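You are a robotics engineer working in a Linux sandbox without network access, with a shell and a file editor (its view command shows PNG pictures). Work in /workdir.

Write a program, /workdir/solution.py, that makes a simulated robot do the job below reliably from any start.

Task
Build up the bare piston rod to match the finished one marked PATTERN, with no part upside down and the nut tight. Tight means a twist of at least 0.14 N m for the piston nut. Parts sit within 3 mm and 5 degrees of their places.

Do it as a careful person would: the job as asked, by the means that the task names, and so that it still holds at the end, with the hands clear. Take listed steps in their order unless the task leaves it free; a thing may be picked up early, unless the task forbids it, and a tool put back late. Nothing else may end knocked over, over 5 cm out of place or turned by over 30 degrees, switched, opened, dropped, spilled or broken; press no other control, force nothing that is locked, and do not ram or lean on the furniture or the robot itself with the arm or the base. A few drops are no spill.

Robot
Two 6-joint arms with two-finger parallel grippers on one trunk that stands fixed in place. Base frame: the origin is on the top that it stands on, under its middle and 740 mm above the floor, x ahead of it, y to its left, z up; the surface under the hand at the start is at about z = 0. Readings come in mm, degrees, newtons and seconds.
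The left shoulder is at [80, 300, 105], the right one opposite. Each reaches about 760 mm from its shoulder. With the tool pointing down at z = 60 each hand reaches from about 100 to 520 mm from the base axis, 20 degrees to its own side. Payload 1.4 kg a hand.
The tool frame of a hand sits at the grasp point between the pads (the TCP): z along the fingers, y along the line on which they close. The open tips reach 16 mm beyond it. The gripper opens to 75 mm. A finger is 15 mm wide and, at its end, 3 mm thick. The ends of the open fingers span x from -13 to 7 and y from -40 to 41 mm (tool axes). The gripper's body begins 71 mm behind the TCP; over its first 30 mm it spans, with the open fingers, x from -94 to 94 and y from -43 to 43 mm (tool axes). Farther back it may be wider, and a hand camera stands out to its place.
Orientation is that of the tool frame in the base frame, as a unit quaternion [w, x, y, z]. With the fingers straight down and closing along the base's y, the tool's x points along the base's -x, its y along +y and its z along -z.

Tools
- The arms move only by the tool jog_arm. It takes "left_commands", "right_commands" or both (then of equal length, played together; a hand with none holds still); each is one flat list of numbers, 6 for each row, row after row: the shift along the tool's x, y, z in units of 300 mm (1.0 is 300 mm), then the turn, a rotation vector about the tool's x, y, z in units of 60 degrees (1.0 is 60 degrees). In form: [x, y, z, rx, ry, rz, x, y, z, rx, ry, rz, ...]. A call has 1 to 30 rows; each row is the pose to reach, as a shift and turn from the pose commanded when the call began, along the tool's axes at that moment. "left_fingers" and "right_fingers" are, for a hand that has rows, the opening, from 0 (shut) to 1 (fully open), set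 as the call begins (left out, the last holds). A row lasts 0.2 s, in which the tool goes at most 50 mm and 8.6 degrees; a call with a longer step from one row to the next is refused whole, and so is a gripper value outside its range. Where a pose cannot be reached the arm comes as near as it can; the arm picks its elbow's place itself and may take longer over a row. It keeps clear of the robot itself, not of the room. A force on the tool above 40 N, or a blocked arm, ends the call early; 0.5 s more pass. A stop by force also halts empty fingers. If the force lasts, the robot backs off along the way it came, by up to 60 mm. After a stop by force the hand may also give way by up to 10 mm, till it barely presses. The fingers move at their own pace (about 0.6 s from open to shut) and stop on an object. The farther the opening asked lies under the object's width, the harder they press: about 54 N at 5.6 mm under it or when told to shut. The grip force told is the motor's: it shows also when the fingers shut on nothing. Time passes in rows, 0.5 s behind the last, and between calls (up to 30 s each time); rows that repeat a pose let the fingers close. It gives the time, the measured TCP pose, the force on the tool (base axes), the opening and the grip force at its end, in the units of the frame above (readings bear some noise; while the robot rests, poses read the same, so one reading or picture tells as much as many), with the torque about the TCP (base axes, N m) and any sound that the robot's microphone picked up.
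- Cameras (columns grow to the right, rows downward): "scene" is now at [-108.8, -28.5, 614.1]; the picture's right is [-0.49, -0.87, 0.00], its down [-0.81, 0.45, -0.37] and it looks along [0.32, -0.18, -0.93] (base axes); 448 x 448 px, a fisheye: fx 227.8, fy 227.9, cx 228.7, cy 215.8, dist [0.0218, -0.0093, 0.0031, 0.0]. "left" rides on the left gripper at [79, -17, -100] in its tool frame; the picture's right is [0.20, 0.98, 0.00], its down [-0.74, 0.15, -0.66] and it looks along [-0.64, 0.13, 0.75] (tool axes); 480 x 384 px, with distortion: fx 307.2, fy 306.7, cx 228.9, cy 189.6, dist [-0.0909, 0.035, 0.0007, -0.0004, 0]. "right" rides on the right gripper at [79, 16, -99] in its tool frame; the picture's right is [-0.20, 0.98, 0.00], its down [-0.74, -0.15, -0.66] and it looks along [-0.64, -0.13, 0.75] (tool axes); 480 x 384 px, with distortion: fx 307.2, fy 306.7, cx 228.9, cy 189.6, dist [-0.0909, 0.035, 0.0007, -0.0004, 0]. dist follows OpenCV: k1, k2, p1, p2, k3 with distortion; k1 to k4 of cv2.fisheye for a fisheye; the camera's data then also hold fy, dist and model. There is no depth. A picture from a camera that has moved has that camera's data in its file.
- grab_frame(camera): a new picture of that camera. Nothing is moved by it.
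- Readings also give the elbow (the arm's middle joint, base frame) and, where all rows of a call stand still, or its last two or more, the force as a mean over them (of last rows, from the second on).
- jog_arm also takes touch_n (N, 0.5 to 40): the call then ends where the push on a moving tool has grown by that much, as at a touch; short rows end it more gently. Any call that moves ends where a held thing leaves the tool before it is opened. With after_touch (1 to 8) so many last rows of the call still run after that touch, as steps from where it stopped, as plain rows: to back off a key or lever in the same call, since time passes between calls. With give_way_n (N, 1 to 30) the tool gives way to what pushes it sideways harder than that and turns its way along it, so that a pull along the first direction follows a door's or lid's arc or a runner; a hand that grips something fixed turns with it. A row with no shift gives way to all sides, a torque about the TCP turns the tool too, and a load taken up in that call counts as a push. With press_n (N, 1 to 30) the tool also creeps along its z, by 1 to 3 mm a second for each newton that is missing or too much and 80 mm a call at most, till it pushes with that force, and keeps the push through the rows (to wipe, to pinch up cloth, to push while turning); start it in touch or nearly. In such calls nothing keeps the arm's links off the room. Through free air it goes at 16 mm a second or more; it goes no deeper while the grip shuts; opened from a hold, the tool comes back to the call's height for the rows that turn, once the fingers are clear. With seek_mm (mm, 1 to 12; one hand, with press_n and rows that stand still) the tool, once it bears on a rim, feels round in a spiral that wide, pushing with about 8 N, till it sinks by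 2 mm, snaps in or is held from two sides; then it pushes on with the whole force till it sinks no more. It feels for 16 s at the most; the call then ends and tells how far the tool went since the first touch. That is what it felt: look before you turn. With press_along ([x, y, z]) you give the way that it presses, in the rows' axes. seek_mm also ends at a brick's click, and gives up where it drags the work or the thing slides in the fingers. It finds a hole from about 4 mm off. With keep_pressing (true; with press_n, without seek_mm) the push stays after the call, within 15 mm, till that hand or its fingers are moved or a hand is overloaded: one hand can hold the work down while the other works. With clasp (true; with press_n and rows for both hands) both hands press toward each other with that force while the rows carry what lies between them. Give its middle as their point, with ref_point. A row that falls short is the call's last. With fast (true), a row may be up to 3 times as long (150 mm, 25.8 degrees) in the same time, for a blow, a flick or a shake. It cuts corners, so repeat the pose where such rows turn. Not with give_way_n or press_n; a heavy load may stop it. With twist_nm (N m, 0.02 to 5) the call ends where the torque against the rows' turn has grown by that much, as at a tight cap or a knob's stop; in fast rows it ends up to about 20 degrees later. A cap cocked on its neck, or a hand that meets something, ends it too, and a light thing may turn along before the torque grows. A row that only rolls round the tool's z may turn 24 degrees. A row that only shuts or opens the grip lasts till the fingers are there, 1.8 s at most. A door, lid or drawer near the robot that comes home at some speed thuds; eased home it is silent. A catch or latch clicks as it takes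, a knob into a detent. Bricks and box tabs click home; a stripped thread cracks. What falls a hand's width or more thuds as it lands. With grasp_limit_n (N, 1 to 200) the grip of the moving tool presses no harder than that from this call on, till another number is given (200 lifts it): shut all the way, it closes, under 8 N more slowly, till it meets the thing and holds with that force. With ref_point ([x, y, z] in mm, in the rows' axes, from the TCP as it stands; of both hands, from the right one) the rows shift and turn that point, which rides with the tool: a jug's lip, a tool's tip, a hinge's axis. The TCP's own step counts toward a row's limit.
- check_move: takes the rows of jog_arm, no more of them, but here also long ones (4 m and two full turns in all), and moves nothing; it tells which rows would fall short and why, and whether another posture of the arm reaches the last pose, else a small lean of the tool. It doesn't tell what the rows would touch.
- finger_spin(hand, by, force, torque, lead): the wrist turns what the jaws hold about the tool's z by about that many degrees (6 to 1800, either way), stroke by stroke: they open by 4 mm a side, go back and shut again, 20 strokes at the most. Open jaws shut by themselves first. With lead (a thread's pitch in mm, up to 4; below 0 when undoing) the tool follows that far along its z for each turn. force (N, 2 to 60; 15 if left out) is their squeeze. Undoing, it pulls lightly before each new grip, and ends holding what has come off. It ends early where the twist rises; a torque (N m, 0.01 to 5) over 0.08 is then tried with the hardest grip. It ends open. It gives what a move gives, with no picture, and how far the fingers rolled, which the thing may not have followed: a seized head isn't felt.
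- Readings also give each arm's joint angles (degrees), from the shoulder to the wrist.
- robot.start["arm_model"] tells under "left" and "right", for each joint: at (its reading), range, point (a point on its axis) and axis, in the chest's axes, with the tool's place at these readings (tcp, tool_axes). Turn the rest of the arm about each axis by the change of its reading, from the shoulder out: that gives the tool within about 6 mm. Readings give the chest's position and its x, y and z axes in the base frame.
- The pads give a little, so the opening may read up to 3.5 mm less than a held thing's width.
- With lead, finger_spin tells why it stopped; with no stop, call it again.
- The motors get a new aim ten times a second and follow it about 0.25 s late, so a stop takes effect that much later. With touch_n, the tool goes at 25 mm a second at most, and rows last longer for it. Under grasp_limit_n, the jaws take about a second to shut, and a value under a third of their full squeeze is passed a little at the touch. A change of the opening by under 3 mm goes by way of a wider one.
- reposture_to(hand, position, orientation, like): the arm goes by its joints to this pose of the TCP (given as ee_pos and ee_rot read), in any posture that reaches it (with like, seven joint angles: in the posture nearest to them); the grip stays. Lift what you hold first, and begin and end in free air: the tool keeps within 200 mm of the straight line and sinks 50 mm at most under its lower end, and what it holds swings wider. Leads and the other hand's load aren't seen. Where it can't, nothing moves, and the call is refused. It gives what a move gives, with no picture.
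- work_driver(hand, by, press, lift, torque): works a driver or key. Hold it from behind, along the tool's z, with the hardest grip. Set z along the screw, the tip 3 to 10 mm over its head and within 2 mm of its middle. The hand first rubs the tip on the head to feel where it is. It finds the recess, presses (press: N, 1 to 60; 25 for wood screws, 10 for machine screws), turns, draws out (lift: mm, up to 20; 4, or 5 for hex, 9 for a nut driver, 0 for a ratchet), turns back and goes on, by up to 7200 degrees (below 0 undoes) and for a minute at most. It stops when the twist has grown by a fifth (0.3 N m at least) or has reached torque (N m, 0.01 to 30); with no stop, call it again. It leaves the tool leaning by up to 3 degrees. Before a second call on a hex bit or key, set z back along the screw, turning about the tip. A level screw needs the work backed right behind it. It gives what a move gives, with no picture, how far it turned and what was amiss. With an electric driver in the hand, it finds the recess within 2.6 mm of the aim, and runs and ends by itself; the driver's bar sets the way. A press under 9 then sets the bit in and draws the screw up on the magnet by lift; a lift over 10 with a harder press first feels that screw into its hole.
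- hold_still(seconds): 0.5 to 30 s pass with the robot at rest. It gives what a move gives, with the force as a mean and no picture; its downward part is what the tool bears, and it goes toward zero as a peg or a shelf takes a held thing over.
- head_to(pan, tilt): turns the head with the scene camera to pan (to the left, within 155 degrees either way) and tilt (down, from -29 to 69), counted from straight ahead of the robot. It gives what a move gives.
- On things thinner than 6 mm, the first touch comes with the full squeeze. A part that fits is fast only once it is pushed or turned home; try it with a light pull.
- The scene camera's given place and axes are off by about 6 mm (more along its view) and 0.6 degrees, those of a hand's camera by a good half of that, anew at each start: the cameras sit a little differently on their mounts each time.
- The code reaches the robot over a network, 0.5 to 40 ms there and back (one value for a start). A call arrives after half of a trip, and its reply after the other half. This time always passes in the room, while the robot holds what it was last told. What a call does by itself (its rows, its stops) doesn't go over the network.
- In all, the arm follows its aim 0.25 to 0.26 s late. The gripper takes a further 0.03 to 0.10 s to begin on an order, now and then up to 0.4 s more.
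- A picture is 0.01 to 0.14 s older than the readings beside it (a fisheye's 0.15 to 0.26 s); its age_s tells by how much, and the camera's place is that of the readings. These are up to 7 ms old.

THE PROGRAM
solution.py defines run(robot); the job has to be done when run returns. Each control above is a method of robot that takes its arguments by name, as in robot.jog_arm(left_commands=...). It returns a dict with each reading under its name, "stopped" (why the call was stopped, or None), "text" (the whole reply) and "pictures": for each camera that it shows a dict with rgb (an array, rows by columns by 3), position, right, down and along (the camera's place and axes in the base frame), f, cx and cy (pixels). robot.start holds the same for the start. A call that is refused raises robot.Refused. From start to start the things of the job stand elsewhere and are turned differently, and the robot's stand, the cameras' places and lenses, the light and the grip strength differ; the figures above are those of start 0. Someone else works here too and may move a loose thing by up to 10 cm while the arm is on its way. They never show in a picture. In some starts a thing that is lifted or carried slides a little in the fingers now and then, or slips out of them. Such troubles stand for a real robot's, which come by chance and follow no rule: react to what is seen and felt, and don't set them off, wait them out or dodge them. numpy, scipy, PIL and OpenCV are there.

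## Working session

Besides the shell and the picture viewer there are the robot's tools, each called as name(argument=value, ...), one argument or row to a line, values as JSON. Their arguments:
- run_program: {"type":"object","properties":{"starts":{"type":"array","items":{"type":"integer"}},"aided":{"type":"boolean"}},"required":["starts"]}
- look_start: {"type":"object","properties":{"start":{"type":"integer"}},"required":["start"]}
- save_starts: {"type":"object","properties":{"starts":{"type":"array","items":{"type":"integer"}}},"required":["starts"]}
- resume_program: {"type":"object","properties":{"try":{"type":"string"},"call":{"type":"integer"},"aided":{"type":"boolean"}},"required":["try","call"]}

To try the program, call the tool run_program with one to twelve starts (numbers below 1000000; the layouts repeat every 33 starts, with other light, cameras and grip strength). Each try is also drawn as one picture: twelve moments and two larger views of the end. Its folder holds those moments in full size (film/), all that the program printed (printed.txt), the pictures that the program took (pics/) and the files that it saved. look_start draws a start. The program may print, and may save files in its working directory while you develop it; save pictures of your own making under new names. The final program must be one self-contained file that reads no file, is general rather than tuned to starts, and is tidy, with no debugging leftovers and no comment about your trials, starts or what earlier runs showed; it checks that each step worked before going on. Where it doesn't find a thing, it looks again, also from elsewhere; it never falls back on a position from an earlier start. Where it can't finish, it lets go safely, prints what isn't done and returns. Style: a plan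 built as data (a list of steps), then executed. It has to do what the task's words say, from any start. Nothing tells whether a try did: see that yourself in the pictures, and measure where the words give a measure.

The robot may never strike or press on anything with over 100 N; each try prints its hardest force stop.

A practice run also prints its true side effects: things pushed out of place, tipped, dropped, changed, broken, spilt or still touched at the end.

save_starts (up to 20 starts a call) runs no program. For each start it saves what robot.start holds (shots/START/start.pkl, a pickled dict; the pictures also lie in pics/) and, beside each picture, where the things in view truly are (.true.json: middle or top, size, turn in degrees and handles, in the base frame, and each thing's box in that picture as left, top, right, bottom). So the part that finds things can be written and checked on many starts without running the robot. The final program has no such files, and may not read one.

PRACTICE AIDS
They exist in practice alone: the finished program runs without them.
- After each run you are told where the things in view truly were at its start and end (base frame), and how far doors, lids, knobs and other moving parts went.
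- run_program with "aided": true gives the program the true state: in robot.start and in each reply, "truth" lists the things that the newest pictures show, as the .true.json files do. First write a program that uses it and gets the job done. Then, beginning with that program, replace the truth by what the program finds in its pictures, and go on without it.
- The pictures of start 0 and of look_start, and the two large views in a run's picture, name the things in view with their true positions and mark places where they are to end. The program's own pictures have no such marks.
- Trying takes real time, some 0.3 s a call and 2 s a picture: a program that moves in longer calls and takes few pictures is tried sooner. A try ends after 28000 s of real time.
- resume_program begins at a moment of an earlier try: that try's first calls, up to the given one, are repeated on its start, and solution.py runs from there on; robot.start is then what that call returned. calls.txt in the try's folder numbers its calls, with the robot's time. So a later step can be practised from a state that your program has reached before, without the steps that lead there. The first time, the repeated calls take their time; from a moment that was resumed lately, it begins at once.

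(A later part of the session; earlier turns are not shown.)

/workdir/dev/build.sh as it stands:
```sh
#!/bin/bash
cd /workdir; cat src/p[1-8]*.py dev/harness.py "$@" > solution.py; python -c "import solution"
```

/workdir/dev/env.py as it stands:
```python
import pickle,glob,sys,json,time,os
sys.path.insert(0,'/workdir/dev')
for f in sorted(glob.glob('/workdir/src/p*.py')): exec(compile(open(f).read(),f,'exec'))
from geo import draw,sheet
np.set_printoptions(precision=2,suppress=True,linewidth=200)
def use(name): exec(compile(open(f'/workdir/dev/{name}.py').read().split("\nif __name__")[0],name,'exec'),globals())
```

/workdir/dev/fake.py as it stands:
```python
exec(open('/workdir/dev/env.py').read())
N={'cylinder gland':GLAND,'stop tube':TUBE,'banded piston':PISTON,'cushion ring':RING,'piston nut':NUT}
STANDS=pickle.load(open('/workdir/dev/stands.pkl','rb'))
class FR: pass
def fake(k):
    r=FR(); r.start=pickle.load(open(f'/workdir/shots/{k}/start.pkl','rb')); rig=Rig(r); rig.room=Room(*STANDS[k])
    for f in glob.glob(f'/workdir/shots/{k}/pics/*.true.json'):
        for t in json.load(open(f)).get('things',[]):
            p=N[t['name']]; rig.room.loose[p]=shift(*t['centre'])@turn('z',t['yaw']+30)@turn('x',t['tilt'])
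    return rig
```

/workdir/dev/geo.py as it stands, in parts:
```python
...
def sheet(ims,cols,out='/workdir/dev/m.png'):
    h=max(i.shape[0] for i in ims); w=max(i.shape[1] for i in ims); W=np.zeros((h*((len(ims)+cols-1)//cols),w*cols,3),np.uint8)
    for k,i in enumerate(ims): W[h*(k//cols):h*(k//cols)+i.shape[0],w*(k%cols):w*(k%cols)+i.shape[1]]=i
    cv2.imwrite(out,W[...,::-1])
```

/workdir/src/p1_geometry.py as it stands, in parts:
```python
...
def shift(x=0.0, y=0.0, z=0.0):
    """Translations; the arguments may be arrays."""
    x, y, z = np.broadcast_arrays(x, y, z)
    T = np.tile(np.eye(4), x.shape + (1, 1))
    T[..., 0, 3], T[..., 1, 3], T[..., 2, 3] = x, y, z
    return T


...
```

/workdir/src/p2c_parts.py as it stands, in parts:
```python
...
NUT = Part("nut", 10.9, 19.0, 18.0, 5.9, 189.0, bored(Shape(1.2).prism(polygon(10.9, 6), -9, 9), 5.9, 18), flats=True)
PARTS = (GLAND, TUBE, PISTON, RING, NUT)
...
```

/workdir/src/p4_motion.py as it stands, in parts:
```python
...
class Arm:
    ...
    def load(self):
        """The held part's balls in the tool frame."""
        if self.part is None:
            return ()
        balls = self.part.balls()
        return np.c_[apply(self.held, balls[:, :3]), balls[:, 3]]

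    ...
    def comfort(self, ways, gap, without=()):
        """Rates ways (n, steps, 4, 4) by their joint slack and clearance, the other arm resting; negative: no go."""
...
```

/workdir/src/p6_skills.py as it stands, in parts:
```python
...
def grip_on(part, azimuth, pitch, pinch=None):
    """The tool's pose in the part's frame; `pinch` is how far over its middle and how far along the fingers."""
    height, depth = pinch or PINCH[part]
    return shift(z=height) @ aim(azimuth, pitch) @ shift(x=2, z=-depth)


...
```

run_program(
  starts=[1,3,7,9],
  aided=true,
)

```text
start 1: the program ran to its end; ended at 320 s after 162 calls; force stops 0; side effects: none; picture: runs/010_start1/film.png
truly, at the start (base frame, mm): cylinder gland middle [379.0, 230.0, 18.0], turned -77.0 degrees; stop tube middle [380.0, -68.0, 15.0], turned 16.0 degrees; banded piston middle [155.0, -223.0, 13.0], turned -26.0 degrees; cushion ring middle [300.0, 234.0, 6.0], turned -172.0 degrees; piston nut middle [390.0, -137.0, 9.0], turned -91.0 degrees
truly, at the end (base frame, mm): cylinder gland middle [330.0, 25.0, 70.0], turned -87.0 degrees; stop tube middle [330.0, 25.0, 103.0], turned 12.0 degrees; banded piston middle [158.0, -317.0, 13.0], turned -25.0 degrees; cushion ring middle [300.0, 234.0, 6.0], turned -172.0 degrees
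, -0.267, 0.907, 0.09]
left_force: [0.1, -1.5, 0.4]
left_mean force: [-0.01, 0.06, 0.01]
left_torque: [0.04, 0.01, -0.01]
left_finger_gap: 75.0
left_grasp_force: 0.0
left_joint angles: [-33.5, 
[90] stop tube 10.72 left
[103] at grasp stop tube 0.71 [ 0.2 -0.4  1.4 -0.3  0.1 -0. ] [-0.3  0.2 -0.2 -0.1 -0.1 -0. ] [0.5, -0.7, 0.0]
[106] in hand stop tube 0.88 0.53 [-0.1 -0.1  0.6  0.1  0.3  0.1] [-3.3 -0.1  4.9] [ 0.6  0.  -0.8] 32.8
[108] in hand stop tube 0.78 0.52 [ 0.1 -0.1  0.3  0.3  0.7  0.2] [-3.3 -0.3  5.2] [ 0.6  0.  -0.8] 32.8
[108] rod 0.67 0.97 [ 0.1  2.3 -3.  -0.6 -0.6  0.1]
[112] over [  0.1   0.3 205.8   0.2   0.1]
[113] down to 165.78 [ -1.5  -0.  166.1   0.   -0.1] [0.0, -1.4, 0.6] None 32.8
[114] down to 126.05 [  1.4  -0.5 127.5  -0.3   0.1] [-0.2, -0.8, 0.7] None 32.8
[115] down to 87.55 [ 0.9 -0.7 92.7 -0.8 -0. ] [-1.8, -1.2, 0.6] stopped in row 14 (left hand): the force on the tool changed by as much as was asked; the commanded pose now lies on the row's line, as far along as the tool got 32.8
[116] seek [ 0.  -4.1 89.9 -6.6 -2.3] [-0.7, 2.9, 9.8] None clock: 250.8
left_ee_pos: [321.5, 13.7, 112.5]
left_ee_rot: [0.001, 0.924, 0.107, 0.366]
left_force: [-0.7, 2.9, 9.8]
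left_mean force: [-0.98, -2.85, 8.21]
left_torque: [-0.01, 0.13, -0.03]
left_finger_gap: 32.8
left_grasp_force: 57.0
left_joint angles: [69.1,
[117] down to 85.0 [ 1.8 -0.4 92.3 -4.8 -2.3] [-1.8, -1.6, 3.5] stopped in row 4 (left hand): the force on the tool changed by as much as was asked; the commanded pose now lies on the row's line, as far along as the tool got 32.7
[118] seek [-1.5 -6.  90.8 -9.1 -3.8] [16.0, 3.7, 4.8] None clock: 269.1
left_ee_pos: [318.2, 12.1, 112.9]
left_ee_rot: [-0.005, 0.915, 0.111, 0.388]
left_force: [16.0, 3.7, 4.8]
left_mean force: [-0.71, -1.71, 8.14]
left_torque: [-0.06, 0.37, -0.02]
left_finger_gap: 32.7
left_grasp_force: 56.1
left_joint angles: [70.5
[122] piston 15.32 left
[126] trouble the piston has been moved
[126] piston 6.34 right
[142] at grasp piston 0.7 [-0.5  1.2 -2.4  0.4 -0.2  0. ] [ 37.1 -12.4 -53.2   1.2  -0.5   2.9] [3.8, -1.1, 1.0]
[143] trouble the fingers missed the piston
[145] piston 6.64 right
[159] at grasp piston 0.92 [ 1.7  0.5 -5.9  0.  -0.2  0. ] [ 16.  -10.3 -48.8   2.8  -4.5   7. ] [5.3, 4.1, 3.7]
[160] trouble the fingers missed the piston
CRASH AttributeError("'NoneType' object has no attribute 'height'") [('run', 1244), ('bring_over_rod', 1159), ('rod_ways', 1022), ('hover_height', 1017)]
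calls 162 real 562

start 3: the program ran to its end; ended at 137 s after 65 calls; force stops 0; side effects: none; picture: runs/010_start3/film.png
truly, at the start (base frame, mm): cylinder gland middle [297.0, 217.0, 18.0], turned -96.0 degrees; stop tube middle [189.0, -33.0, 15.0], turned 75.0 degrees; banded piston middle [323.0, -228.0, 13.0], turned -153.0 degrees; cushion ring middle [419.0, 327.0, 6.0], turned 142.0 degrees
truly, at the end (base frame, mm): cylinder gland middle [385.0, 139.0, 18.0], turned -56.0 degrees; stop tube middle [189.0, -33.0, 15.0], turned 75.0 degrees; banded piston middle [323.0, -228.0, 13.0], turned -153.0 degrees; piston nut middle [236.0, -302.0, 9.0], turned 3.0 degrees
[36] cal [-2.  -1.2 -1.1  0.5 -0.1 -0.9 -1.   1.6 -1.6 -0.  -1.7  4.1  0.4 -0.2 -0.1 -0.4  0.1 -0.8 -0.8  0.   0.5 -2.1 -1.   4.9 -0.1  0.1  0.2] 1.49
[50] {'gland': array([304., 220.,  15.]), 'piston': array([ 330., -229.,    9.]), 'stop tube': array([196., -30.,  15.]), 'nut': array([ 241., -305.,    8.]), 'cushion ring': array([428., 331.,   4.])}
[50] gland 18.86 left
[61] at grasp gland 0.87 [ 1.1 -0.6 -0.9 -0.1 -0.2 -0. ] [ 0.2  0.3  0.2 -0.1  0.2 -0.4] [-1.3, -0.2, -0.2]
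[64] in hand gland 0.88 0.78 [ 0.3  0.2 -0.3 -0.4  0.3 -0.1] [-5.3  0.2 13.1] [-0.3  0.   1. ] 53.4
[64] handover 49.8 [ 166.9   48.6  150.5 -106.7   93.8 -107.1]
CRASH Trouble('the left arm was stopped on its way: stopped in row 15 (left hand): the held thing left the tool; the commanded pose is now the measured one') [('run', 1200), ('run', 1243), ('hand_over', 1124), ('travel', 797)]
calls 65 real 204

start 7: the program ran to its end; ended at 333 s after 191 calls; force stops 0; side effects: none; picture: runs/010_start7/film.png
truly, at the start (base frame, mm): cylinder gland middle [273.0, 181.0, 18.0], turned -69.0 degrees; stop tube middle [287.0, -209.0, 15.0], turned 2.0 degrees; banded piston middle [315.0, -29.0, 13.0], turned 149.0 degrees; cushion ring middle [276.0, 54.0, 6.0], turned -119.0 degrees; piston nut middle [419.0, -63.0, 9.0], turned 26.0 degrees
truly, at the end (base frame, mm): cylinder gland middle [380.0, 75.0, 70.0], turned 178.0 degrees; stop tube middle [380.0, 75.0, 103.0], turned 148.0 degrees; banded piston middle [380.0, 75.0, 155.0], turned 161.0 degrees; cushion ring middle [380.0, 75.0, 174.0], turned 134.0 degrees; piston nut middle [682.0, -75.0, 10.0], turned -104.0 degrees
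.3  -0.1   0.2]
[105] down to 166.25 [ -0.4   0.8 166.6   0.3  -0.3] [-0.9, -0.1, -0.3] None 32.6
[106] down to 126.57 [ -2.    1.  126.6   0.6   0. ] [1.0, -0.1, 0.9] None 32.6
[107] down to 86.63 [-1.4  0.  89.3  0.8 -0.1] [-0.2, -1.7, 0.0] None 32.6
[111] piston 14.51 left
[122] at grasp piston 0.7 [ 0.9  1.2 -1.5 -0.   0.1  0. ] [ 2.1 -0.  -1.1  0.2  0.4 -0.1] [-9.3, 2.8, 13.8]
[125] in hand piston 0.79 0.51 [-0.7  0.9  0.3  0.9  0.8  0.6] [-7.1  0.9  8.5] [ 0.6  0.  -0.8] 45.6
[127] in hand piston 0.76 0.57 [ 1.  -0.3 -2.   0.2  0.4  0.1] [-6.1  0.7  6.5] [ 0.6  0.  -0.8] 45.6
[127] rod 0.73 0.92 [ 0.3  2.8 -0.8 -0.7 -0.6  0.2]
[131] over [  0.5  -0.4 206.   -0.1   0.1]
[132] down to 166.02 [  1.8  -1.3 167.1  -0.3   0.5] [1.0, -2.3, -1.7] None 45.6
[133] down to 139.0 [  2.3  -1.2 160.7  -0.7   0.6] [-1.9, 0.6, -1.1] stopped in row 5 (left hand): the force on the tool changed by as much as was asked; the commanded pose now lies on the row's line, as far along as the tool got 45.6
[134] seek [  1.7  -0.7 141.2  -1.1  -0.7] [0.2, -1.4, 0.7] stopped in row 5 (left hand): it sank and bears again, or is held from two sides; the commanded pose is now the measured one clock: 257.0
left_ee_pos: [380.0, 65.3, 169.5]
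left_ee_rot: [-0.038, 0.923, 0.191, 0.332]
left_force: [0.2, -1.4, 0.7]
left_mean force: [-2.77, -2.68, 3.07]
left_torque: [0.02, 0.05, 0.0]
left_finger_gap: 45.6
left_grasp_force: 56.9
left_joint angles: [56.1, 1
[138] cushion ring 14.45 left
[149] at grasp cushion ring 0.84 [-0.2  1.4 -0.5 -0.1 -0.1  0. ] [ 1.9  0.8 -1.  -0.3  0.5 -0.1] [-13.0, -1.5, 16.5]
[152] in hand cushion ring 0.69 0.5 [-0.3  0.3 -1.2 -0.1  0.1 -0.1] [-6.   0.3 12.3] [ 0.6 -0.  -0.8] 24.7
[155] in hand cushion ring 0.75 0.49 [ 0.3  0.1 -0.4 -0.2 -0.1 -0.1] [-5.7  0.4 11.9] [ 0.6 -0.  -0.8] 24.7
[155] rod 0.76 0.65 [ 0.   0.3  0.   0.1 -0.1 -0.3]
[158] over [ -0.    0.3 205.3  -0.2  -0.2]
[159] down to 165.29 [  2.1  -0.5 168.1  -0.7   0.2] [0.1, 0.4, 2.1] None 24.7
[163] nut 14.33 left
[177] at grasp nut 0.69 [-0.1  0.4 -3.7 -0.4 -0.3  0.5] [ 1.7 -0.2 -0.9  0.1  0.5 -0. ] [-6.8, 2.0, 9.8]
[180] in hand nut 0.55 0.43 [-0.2  0.2  0.4  0.7  0.4 -0.8] [-7.7  0.2 13.8] [ 0.6  0.  -0.8] 20.9
[182] in hand nut 0.81 0.39 [-0.1  0.3  0.2 -1.6 -0.3  2.1] [-7.8  0.4 13.9] [ 0.6  0.  -0.8] 20.9
[182] rod 0.83 0.88 [ 0.3  1.7 -1.4 -0.4 -0.3 -0.1]
[184] over [ -0.7   0.1 205.8   0.3   0.3]
[185] down to 190.0 [  0.5   0.6 190.5  -0.3  -0.3] [0.9, -0.6, 1.2] None 18.2
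calls 191 real 582

start 9: the program ran to its end; ended at 359 s after 198 calls; force stops 0; side effects: none; picture: runs/010_start9/film.png
truly, at the start (base frame, mm): cylinder gland middle [216.0, 184.0, 18.0], turned -75.0 degrees; stop tube middle [239.0, 49.0, 15.0], turned 76.0 degrees; banded piston middle [465.0, 107.0, 13.0], turned 121.0 degrees; cushion ring middle [370.0, 140.0, 6.0], turned 84.0 degrees; piston nut middle [264.0, -54.0, 9.0], turned 36.0 degrees
truly, at the end (base frame, mm): cylinder gland middle [330.0, 25.0, 70.0], turned 145.0 degrees; stop tube middle [330.0, 25.0, 103.0], turned 95.0 degrees; banded piston middle [330.0, 25.0, 155.0], turned 124.0 degrees; cushion ring middle [330.0, 25.0, 174.0], turned 87.0 degrees; piston nut middle [330.0, 25.0, 199.0], turned 57.0 degrees
]
left_mean force: [-0.82, -0.37, 4.69]
left_torque: [0.0, 0.06, 0.0]
left_finger_gap: 32.5
left_grasp_force: 59.4
left_joint angles: [66.7, 11.7,
[109] down to 85.0 [ 4.  -0.9 91.1 -0.9 -0.8] [-1.8, 0.8, -0.7] stopped in row 3 (left hand): the force on the tool changed by as much as was asked; the commanded pose now lies on the row's line, as far along as the tool got 32.5
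[110] seek [ 0.3 -4.5 88.7 -6.2 -0.7] [8.6, 6.2, 6.0] None clock: 250.2
left_ee_pos: [320.7, 11.5, 116.6]
left_ee_rot: [0.003, 0.924, 0.107, 0.366]
left_force: [8.6, 6.2, 6.0]
left_mean force: [-1.28, -2.51, 8.3]
left_torque: [-0.12, 0.24, -0.04]
left_finger_gap: 32.5
left_grasp_force: 59.4
left_joint angles: [69.3, 1
[114] piston 6.99 right
[129] at grasp piston 0.91 [ 0.4 -2.3 -0.9  0.   0.   0. ] [ 0.9 -0.3 -1.1 -0.1  0.1  0.2] [-6.6, -5.9, 7.3]
[132] in hand piston 0.98 0.72 [ 0.2 -0.2  0.5  1.  -0.2  0.6] [-4.4 -0.2  8.3] [ 0.5  0.  -0.9] 45.8
[134] in hand piston 0.99 0.72 [-0.  -0.1  0.2  0.3  0.2  0.2] [-4.5 -0.3  8.5] [ 0.5  0.  -0.9] 45.8
[134] rod 0.71 0.97 [ 0.1 -2.3 -3.5  0.7 -0.5  0.1]
[138] over [  0.3   0.4 205.5   0.   -0.1]
[139] down to 165.47 [  3.7   0.2 167.7  -0.7  -0.4] [0.1, 3.8, -1.7] None 45.8
[140] down to 139.0 [  2.    1.7 142.7  -1.1  -0.1] [-0.1, -0.2, 0.2] stopped in row 10 (right hand): the force on the tool changed by as much as was asked; the commanded pose now lies on the row's line, as far along as the tool got 45.8
[144] cushion ring 15.79 right
[155] at grasp cushion ring 0.69 [ 0.8 -1.   0.1  0.1 -0.  -0. ] [ 1.5 -0.7 -1.   0.2  0.6  0.1] [-2.8, 3.7, 6.2]
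[158] in hand cushion ring 0.81 0.53 [-1.1  0.   1.7 -0.2  0.2 -0.2] [-5.3  0.  15.2] [ 0.6 -0.  -0.8] 24.8
[160] in hand cushion ring 0.67 0.51 [ 0.9 -0.3 -0.8  0.1 -0.1  0.1] [-4.4 -0.3 14.4] [ 0.6 -0.  -0.8] 24.8
[160] rod 0.7 0.88 [-0.2 -0.4 -0.9  0.6 -0.1  0.4]
[165] over [  0.5   0.4 206.2  -0.2  -0.2]
[166] down to 166.19 [  3.1   0.3 169.5  -1.3   0.2] [1.6, 1.3, 0.9] None 24.8
[170] nut 15.36 right
[181] at grasp nut 0.44 [ 0.5 -0.1 -3.7 -0.1 -0.1  0. ] [ 1.2 -0.1 -0.4  0.4  0.2 -0.1] [-7.5, 2.3, 10.7]
[184] in hand nut 0.69 0.44 [-0.7 -0.3  0.5  0.3  1.4 -0.6] [-7.8 -0.3 13.5] [ 0.6 -0.  -0.8] 21.0
[186] in hand nut 0.59 0.43 [-0.4  1.2  0.6  0.   0.2  0.2] [-8.2  0.9 14. ] [ 0.6  0.  -0.8] 21.0
[186] rod 0.76 0.91 [ 2.4 -1.5 -1.2  0.4  0.   0.2]
[191] over [ -0.2  -0.4 206.    0.3   0.2]
[192] down to 190.0 [ -0.1   1.3 190.3   0.2  -0.1] [-0.4, 2.6, 0.7] None 21.0
calls 198 real 642
```

View /workdir/runs/010_start9/film.png

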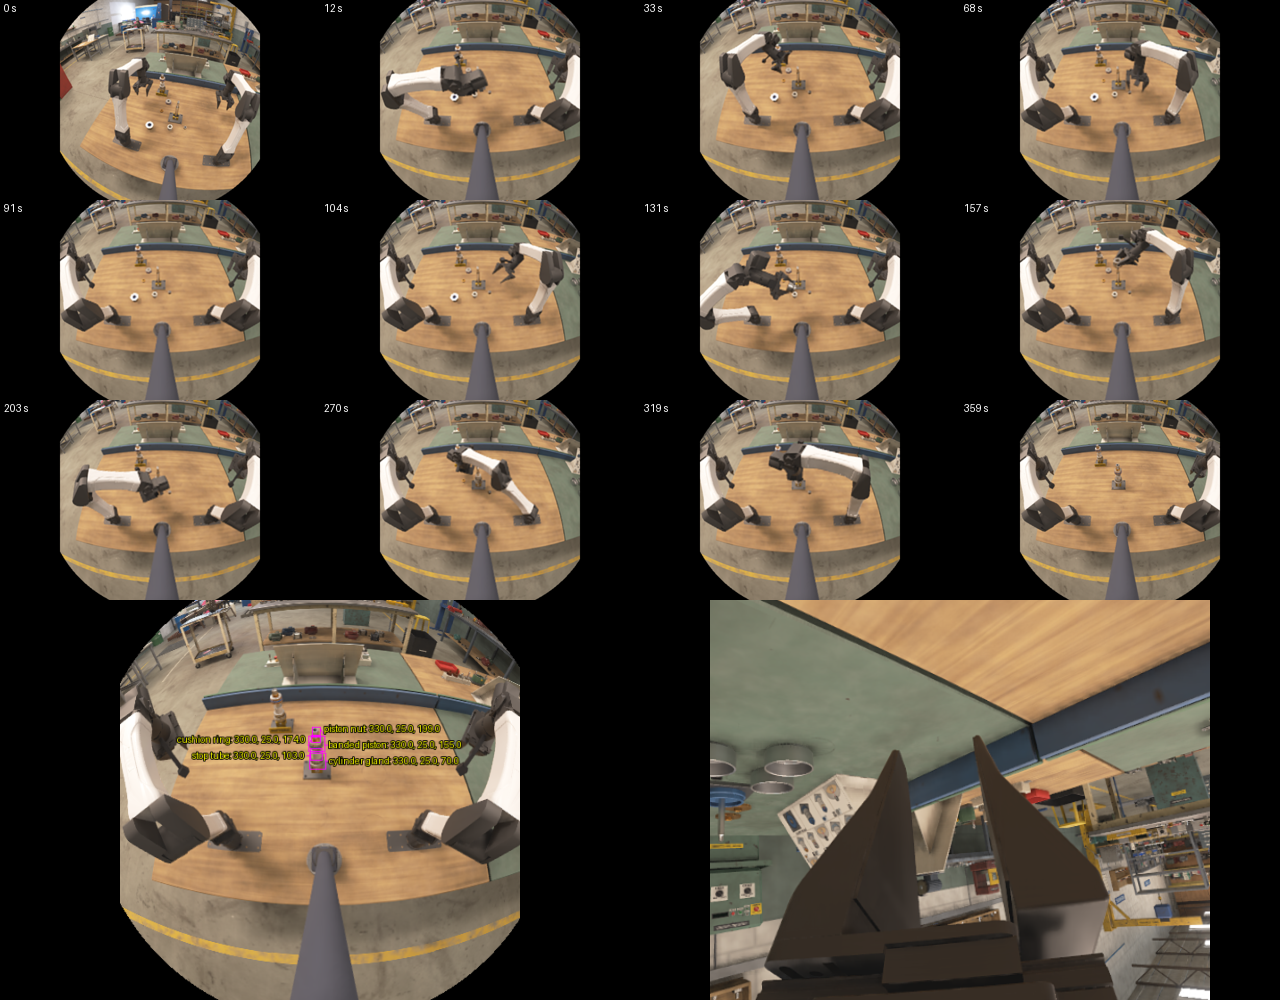

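```bash
cd /workdir; for k in 1 7 9; do grep '^\[' runs/010_start$k/printed.txt | cut -c1-175 | head -22; echo; done; python - <<'EOF'
import pickle
L=pickle.load(open('runs/010_start3/log.pkl','rb')); print(L[-1]['r']['text'])
L=pickle.load(open('runs/010_start1/log.pkl','rb')); print(L[141-1]['r']['text'][:100]); print([ (i,l['r']['stopped']) for i,l in enumerate(L) if l['r'] and l['r'].get('stopped')][-3:]); print(L[140]['r']['text'])
EOF
```

```text
[36] cal [-4.9 10.6  1.6 -2.7 -0.3  0.3  2.5 -0.1 -0.2  2.2 -3.9 -3.9 -0.1  0.1 -0.   2.  -0.3 -0.3 -2.9  0.1  3.4 -1.5 -6.3 -2.7 -0.2 -0.3 -0.1] 1.34
[45] {'gland': array([368., 241.,  12.]), 'cushion ring': array([288., 243.,   4.]), 'piston': array([ 165., -232.,    6.]), 'stop tube': array([387., -52.,  12.]), 'nut': arr
[45] gland 18.86 left
[54] at grasp gland 0.84 [-0.   0.  -0.8  0.  -0.2 -0. ] [-0.2 -0.3  0.4 -0.3  0.   0.2] [-3.8, 0.0, -0.7]
[57] in hand gland 0.91 0.78 [ 0.2 -0.  -0.1 -0.5 -0.  -0.1] [-4.3 -0.  13.4] [-0.3  0.   1. ] 53.4
[57] handover 47.5 [ 168.9   50.2  160.1 -111.3   76.4 -105.7]
[59] in hand gland 0.84 0.78 [ 0.4 -0.2 -0.7  0.3 -0.6  0.1] [-3.8 -0.2 12.7] [-0.3  0.   1. ] 53.4
[61] taker sees 0.76 1.0 [-5.2  0.6 -3.  -1.4  0.3 -0.1]
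[63]    taker miss [-0.3  0.6  0.   0.1  0.1 -0.1]
[64] taker sees 0.79 1.0 [-0.3 -0.1  0.1 -0.6 -0.3 -0. ]
[68]    taker miss [ 0.   0.6 -0.4 -0.1 -0.1  0.3]
[72] in hand gland 0.78 0.59 [-1.9  0.6  1.4 -1.2 -1.5 -1.4] [-11.6   0.6  11.2] [ 0.8 -0.  -0.6] 44.9
[75] in hand gland 0.85 0.6 [-1.  -0.7  1.1  0.7  0.7  0.8] [-12.6  -0.1  12.4] [ 0.8 -0.  -0.6] 44.9
[75] rod 0.84 0.62 [ 4.2 -1.  -0.3  0.3  0.4 -0.2]
[81] over [  0.6   0.3 208.    0.    0.3]
[82] down to 167.98 [ -0.7  -0.9 168.5   0.    0.3] [-0.2, 1.5, -4.1] None 44.9
[83] down to 128.52 [ -3.1  -0.8 140.    0.7   0.2] [-0.8, 0.3, -0.7] stopped in row 13 (right hand): the force on the tool changed by as much as was asked; the commanded pose
[84] seek [ -0.6  -0.4 124.8   2.1   1.8] [0.2, -0.9, -1.2] stopped in row 5 (right hand): it sank and bears again, or is held from two sides; the commanded pose is now the me
[85] down to 84.82 [  0.7  -0.9 122.4   1.6   1.5] [-0.5, -0.9, -1.9] stopped in row 3 (right hand): the force on the tool changed by as much as was asked; the commanded pose 
[86] seek [-1.2 -0.1 48.9  2.5 -0.3] [-0.6, 3.1, 1.8] None clock: 186.1
[90] stop tube 10.72 left
[103] at grasp stop tube 0.71 [ 0.2 -0.4  1.4 -0.3  0.1 -0. ] [-0.3  0.2 -0.2 -0.1 -0.1 -0. ] [0.5, -0.7, 0.0]

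[34] cal [-10.    2.5   1.1  -1.8  -0.3  -0.1   2.9  -2.3   1.   -0.5   0.8  -0.9  -0.2   0.3   0.2   0.7  -0.1   0.3   0.2   1.3  -1.   -2.5  -5.   -8.9   0.3   0.1   0.1] 1.
[45] {'gland': array([262., 180.,  15.]), 'piston': array([311., -29.,   8.]), 'cushion ring': array([270.,  54.,   4.]), 'stop tube': array([ 282., -210.,   13.]), 'nut': arr
[45] gland 18.86 left
[53] at grasp gland 0.73 [ 0.1 -0.1 -1.3 -0.1 -0.1 -0. ] [-0.1 -0.1  0.4  0.1  0.2  0.1] [-1.8, -0.3, 0.0]
[56] in hand gland 0.83 0.79 [ 0.1  0.7 -0.4 -0.5 -0.1 -0.1] [-4.4  0.7 12.6] [-0.3  0.   1. ] 53.2
[56] handover 50.18 [198.3  41.4 147.3 108.8 -36.3  31.5]
[58] in hand gland 0.8 0.78 [ 0.2  0.2 -0.1 -0.5  0.9 -0.1] [-4.3  0.8 12.5] [-0.2  0.   1. ] 53.2
[60] taker sees 0.82 1.0 [-0.8 -4.6 -4.3 -2.1  0.5 -0. ]
[65]    taker miss [-0.6  0.1 -0.1  0.1 -0.1 -0.2]
[66] taker sees 0.8 1.0 [ 0.2  0.8  0.5 -0.6  0.2 -0. ]
[67]    taker miss [ 0.2  0.2  0.5  0.1 -0.  -0.1]
[71] in hand gland 0.75 0.58 [-0.8  1.   0.  -0.1 -2.2 -0.1] [-10.7   1.    9. ] [ 0.8 -0.  -0.6] 45.6
[74] in hand gland 0.86 0.59 [-1.7 -0.5  2.2  0.3  0.4  0.4] [-12.4   0.5  11.1] [ 0.8  0.  -0.6] 44.9
[74] rod 0.78 0.62 [ 3.  -1.5 -0.1  0.3  0.2 -0.4]
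[79] over [ -0.1  -0.1 205.4   0.2  -0.1]
[80] down to 165.39 [ -1.4  -1.4 166.3   0.1   0.1] [-0.5, 2.0, -3.0] None 44.9
[81] down to 126.32 [ -1.5  -1.4 143.1   0.4   0.7] [-0.4, -3.5, -3.0] stopped in row 11 (right hand): the force on the tool changed by as much as was asked; the commanded pos
[82] seek [ 3.2  2.  58.8  0.8  0.2] [-0.1, -0.1, -1.1] None clock: 176.1
[83] down to 49.0 [ 1.1  1.  52.7  0.8  0.7] [-0.5, -1.4, -0.6] stopped in row 4 (right hand): the force on the tool changed by as much as was asked; the commanded pose now li
[87] stop tube 10.89 left
[95] at grasp stop tube 0.75 [-0.7  0.1  0.4  0.1  0.3 -0. ] [-0.4 -0.4  0.4 -0.1  0.  -0.1] [-1.6, 1.6, 0.1]
[98] in hand stop tube 0.8 0.52 [-0.2  0.6  0.5  0.3  0.3  0.2] [-3.6  0.6  5.2] [ 0.6  0.  -0.8] 32.8

[36] cal [-12.9  -5.   -0.8  -0.5   0.1  -0.2   3.1  -1.5  -0.9  -1.5   2.5   4.4  -0.1   0.2   0.3  -0.4   0.8  -0.3   4.3   1.3  -1.4   3.1  -0.3   5.3  -0.2   0.4   0.1] 2.
[48] {'gland': array([201., 181.,  16.]), 'cushion ring': array([356., 135.,   4.]), 'stop tube': array([228.,  45.,  15.]), 'nut': array([248., -57.,   8.]), 'piston': array(
[48] gland 18.86 left
[56] at grasp gland 0.7 [ 0.5  1.  -1.3 -0.2 -0.2 -0. ] [0.1 0.3 0.5 0.2 0.1 0.1] [1.5, -0.5, -0.2]
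[59] in hand gland 0.92 0.78 [ 0.3 -1.  -0.2 -0.4  0.1 -0.1] [-3.9 -1.  12.8] [-0.3  0.   1. ] 53.5
[59] handover 44.84 [ 165.7   39.2  227.5  -20.6 -140.7   97.4]
[61] in hand gland 0.96 0.78 [-0.   0.   0.2 -0.1  0.9 -0. ] [-3.9 -0.9 13. ] [-0.2  0.   1. ] 53.5
[63] taker sees 0.81 1.0 [ 3.1 -0.2 -0.2 -0.7  0.1 -0.1]
[65]    taker miss [-0.   0.3  0.6 -0.1  0.  -0.4]
[66] taker sees 0.8 1.0 [ 0.   0.5 -0.6 -0.3  0.1 -0. ]
[67]    taker miss [ 0.2  0.2 -0.   0.1 -0.1  0.2]
[71] in hand gland 0.8 0.6 [ 0.6  0.4  0.1  0.6 -0.5  0.7] [-9.3  0.4  9.6] [ 0.8  0.  -0.6] 45.0
[74] in hand gland 0.78 0.61 [-1.2 -0.7  1.5  0.7  0.7  0.9] [-10.5  -0.2  11. ] [ 0.8  0.  -0.6] 45.0
[74] rod 0.65 0.3 [ 1.5 -1.1 -0.6 -0.1 -0.4  0.3]
[78] over [ -0.2   0.  206.5   0.1   0.2]
[79] down to 166.5 [  1.5   1.  166.8   0.1   0.2] [-0.7, -0.1, -3.4] None 45.0
[80] down to 126.8 [  1.7   3.9 127.4   0.   -0.6] [-0.5, -0.3, -2.7] None 45.0
[81] down to 87.36 [ 1.2  3.5 88.4 -0.1 -1. ] [-1.4, -1.5, -2.2] None 45.0
[82] down to 49.0 [-0.   3.6 77.5  0.9 -1. ] [0.1, 2.3, -3.8] stopped in row 5 (right hand): the force on the tool changed by as much as was asked; the commanded pose now lies
[83] seek [ 2.2  8.6 48.3 -1.1 -3. ] [5.0, -8.0, 10.6] None clock: 188.6
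[87] stop tube 15.06 left
[98] at grasp stop tube 0.7 [ 1.3  0.2  1.2 -0.3  0.1 -0. ] [ 0.2 -0.6  0.2  0.  -0.1 -0. ] [-0.2, -0.2, -0.9]

clock: 136.6
left_ee_pos: [218.2, 97.9, 120.4]
left_ee_rot: [0.228, -0.149, 0.937, -0.22]
left_force: [-0.7, 0.5, -0.1]
left_torque: [-0.03, -0.03, -0.03]
left_finger_gap: 0.0
left_grasp_force: 36.5
left_joint angles: [48.4, -33.2, 0.0, 136.3, 40.7, 98.0, 63.8]
left_elbow: [-23.0, 393.1, 326.1]
right_ee_pos: [228.7, -418.1, 245.9]
right_ee_rot: [0.274, 0.278, 0.917, -0.087]
right_force: [0.1, -0.4, 0.0]
right_torque: [0.01, 0.0, 0.04]
right_finger_gap: 74.9
right_grasp_force: 0.0
right_joint angles: [-34.9, -28.0, 0.0, 100.0, 74.6, 89.8, -1.1]
right_elbow: [-25.0, -240.1, 337.8]
left joints allow a turn about the tool's z of: [200.0, -50.0]
chest position: [0.0, 0.1, 105.1]
chest axes: [[1.0, 0.0, 0.0], [0.0, 1.0, 0.0], [0.0, 0.0, 1.0]]
head pan, tilt: [0.0, 62.0]
stopped in row 15 (left hand): the held thing left the tool; the commanded pose is now the measured one
clock: 301.9
left_ee_pos: [249.4, 418.5, 257.3]
left_ee_rot: [0.312, -0.263, 0.909, 0.09]
left_force
[(84, "stopped in row 3 (right hand): the force on the tool changed by as much as was asked; the commanded pose now lies on the row's line, as far along as the tool got"), (114, "stopped in row 14 (left hand): the force on the tool changed by as much as was asked; the commanded pose now lies on the row's line, as far along as the tool got"), (116, "stopped in row 4 (left hand): the force on the tool changed by as much as was asked; the commanded pose now lies on the row's line, as far along as the tool got")]
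clock: 301.9
left_ee_pos: [249.4, 418.5, 257.3]
left_ee_rot: [0.312, -0.263, 0.909, 0.09]
left_force: [0.7, -0.2, 0.4]
left_torque: [0.01, -0.01, 0.03]
left_finger_gap: 74.7
left_grasp_force: 0.0
left_joint angles: [-31.9, -27.6, 0.0, 99.0, 70.8, 90.3, 0.3]
left_elbow: [-27.0, 246.1, 339.0]
right_ee_pos: [175.4, -329.2, 85.0]
right_ee_rot: [-0.216, -0.641, 0.716, -0.172]
right_force: [3.8, -1.1, 1.0]
right_torque: [0.01, 0.32, -0.15]
right_finger_gap: 63.1
right_grasp_force: 0.0
right_joint angles: [35.2, -13.3, 0.0, 138.3, 78.8, 112.0, -43.7]
right_elbow: [27.0, -322.9, 362.0]
right hand out of reach, approached as far as the arm can: row 1 (row 1: the arm would meet the robot's body; short by 6.0 mm and 0.0 degrees)
right joints allow a turn about the tool's z of: [30.0, -10.0]
chest position: [-0.2, -0.1, 105.0]
chest axes: [[1.0, 0.0, 0.0], [0.0, 1.0, 0.0], [0.0, 0.0, 1.0]]
head pan, tilt: [0.0, 62.0]
```

```bash
cd /workdir
cat > dev/show.py <<'EOF'
import sys,pickle,glob,cv2,numpy as np
sys.path.insert(0,'/workdir/dev'); from geo import sheet
ims=[]
for a in sys.argv[3:]:
    run,idx=a.split(':'); L=pickle.load(open(glob.glob(f'/workdir/runs/{run}*/log.pkl')[0],'rb')); G=[i for i,l in enumerate(L) if l['control']=='grab']
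    for i in idx.split(','):
        i=int(i); i=G[i] if i<0 else i-1; im=cv2.resize(L[i]['pic']['rgb'],None,fx=float(sys.argv[2]),fy=float(sys.argv[2]),interpolation=cv2.INTER_CUBIC); cv2.putText(im,f"{run}:{i+1} {L[i].get('where','')}",(3,14),0,.5,(255,0,0)); ims.append(im)
sheet(ims,int(sys.argv[1]))
EOF
python dev/show.py 4 0.8 010_start7:-4,-3,-2,-1 010_start9:61,72,75,160,186,-2,-1 010_start3:-1
python - <<'EOF'
exec(open('/workdir/dev/fake.py').read())
L=pickle.load(open('runs/010_start7/log.pkl','rb'))
for i in range(181,191): print(i+1,L[i]['control'],L[i]['r'].get('left_finger_gap'),L[i]['r'].get('stopped'),[(t['centre'],t['tilt']) for t in L[i]['r'].get('truth',[]) if 'nut' in t['name']])
az=np.arange(0,360,3.)
def longest(ok):
    r=0;b=0
    for o in np.r_[ok,ok]: r=r+1 if o else 0; b=max(b,r)
    return 3*(min(b,len(ok))-1)
for k in (0,1,2,3,4,5,7,8,13,18,19,21,23,27,28,30,31,32):
    rig=fake(k); rig.room.seated=list(PARTS[:4]); s=f'{k:2d} {rig.room.stand[:2,3].round()}'.ljust(18)
    for arm in rig.arms.values():
        for p in(-35,-45,20,30,40,50):
            ways=rig.room.stand@shift(z=[189,199])@grip_on(NUT,az,p)[:,None]
            s+=f'{longest(arm.comfort(ways,31,("rod","clutter"))>0):4d}'
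        s+=' |'
    print(s)
EOF
```

```text
182 grab None None [([355.0, 63.0, 220.0], 1)]
183 jog_arm 18.2 None [([377.0, 75.0, 218.0], 1)]
184 grab None None [([377.0, 75.0, 218.0], 1)]
185 jog_arm 18.2 None [([378.0, 76.0, 203.0], 1)]
186 grab None None [([378.0, 76.0, 203.0], 1)]
187 jog_arm 31.3 None [([678.0, -31.0, 17.0], 60)]
188 jog_arm 31.3 None [([682.0, -75.0, 10.0], 90)]
189 grab None None [([682.0, -75.0, 10.0], 90)]
190 jog_arm 31.3 None [([682.0, -75.0, 10.0], 90)]
191 jog_arm 31.3 None [([682.0, -75.0, 10.0], 90)]
 0 [222. -24.]      21  24 102 126 135 138 |  24  24 114 132 135 135 |
 1 [336.  27.]      18  21  84 120 132 138 |  15  18  33 105 123 135 |
 2 [378. -27.]       9  15  -3  90 117 129 |  15  18  51 111 129 135 |
 3 [339.  24.]      18  21  81 120 132 138 |  15  18  33 105 123 135 |
 4 [327. -24.]      15  18  48 108 126 132 |  18  21  87 123 132 135 |
 5 [231. -66.]      18  21  69 117 129 135 |  24  27 120 132 132 132 |
 7 [378.  75.]      18  21  84 120 132 135 |   3   9  -3  27  99 117 |
 8 [375. -27.]      12  15  -3  90 117 129 |  15  18  54 111 129 135 |
13 [342. -87.]       6  12  -3  60 108 126 |  21  24 105 129 135 135 |
18 [ 279. -174.]     0   6  -3  -3  66 102 |  24  27 114 126 126 126 |
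19 [ 291. -174.]    -3   6  -3  -3  60  99 |  24  27 117 129 129 129 |
21 [ 285. -120.]     9  12  -3  66 108 123 |  24  27 120 132 132 132 |
23 [282.  42.]      24  24 111 129 135 135 |  18  18  66 114 126 135 |
27 [ 315. -165.]    -3   3  -3  -3  57  96 |  24  27 117 129 135 132 |
28 [372.  78.]      18  21  90 120 132 138 |   6   9  -3  33  99 120 |
30 [228. -15.]      21  24 102 129 135 135 |  21  24 111 132 135 138 |
31 [231. -18.]      21  21  99 126 135 135 |  24  24 111 129 135 135 |
32 [ 231. -165.]     3   9  -3   3  93 117 |  18  21 105 117 117 111 |Traceback (most recent call last):
  File "/workdir/dev/show.py", line 7, in <module>
    i=int(i); i=G[i] if i<0 else i-1; im=cv2.resize(L[i]['pic']['rgb'],None,fx=float(sys.argv[2]),fy=float(sys.argv[2]),interpolation=cv2.INTER_CUBIC); cv2.putText(im,f"{run}:{i+1} {L[i].get('where','')}",(3,14),0,.5,(255,0,0)); ims.append(im)
                                                    ~~~~^^^^^^^
KeyError: 'pic'
```

View /workdir/dev/m.png

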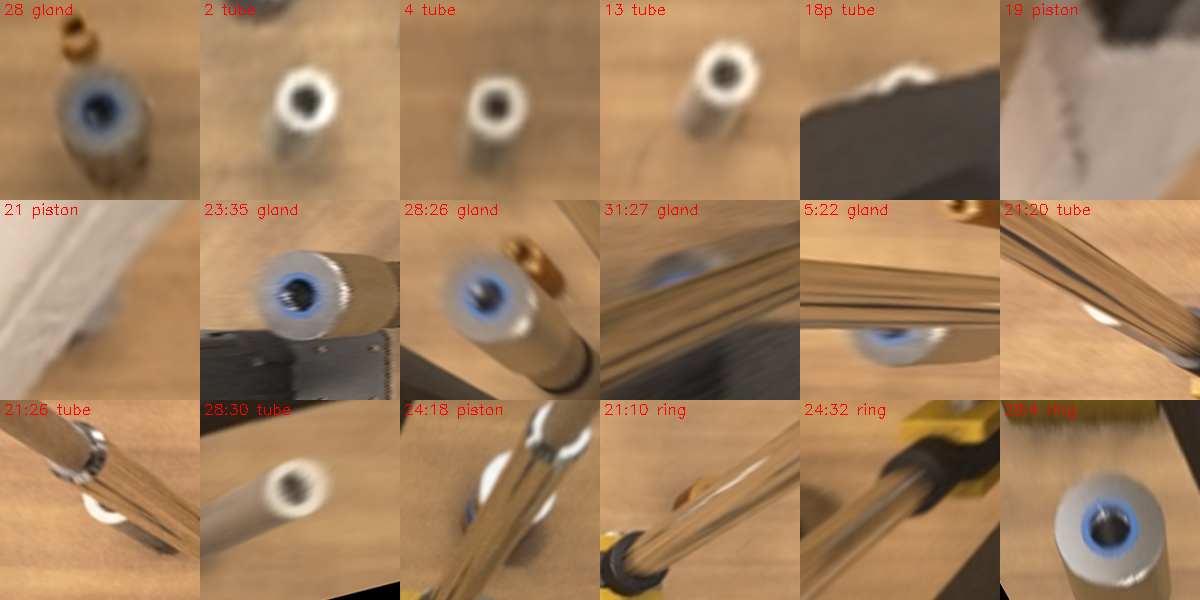

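```bash
cd /workdir && sed -i 's/i=G\[i\] if i<0 else i-1;/i=G[i] if i<0 else max(g for g in G if g<i);/' dev/show.py && python dev/show.py 4 0.8 010_start7:-4,-3,-2,-1 010_start9:61,72,75,160,186,-2,-1 010_start3:-1
```

```text
(no output)
```

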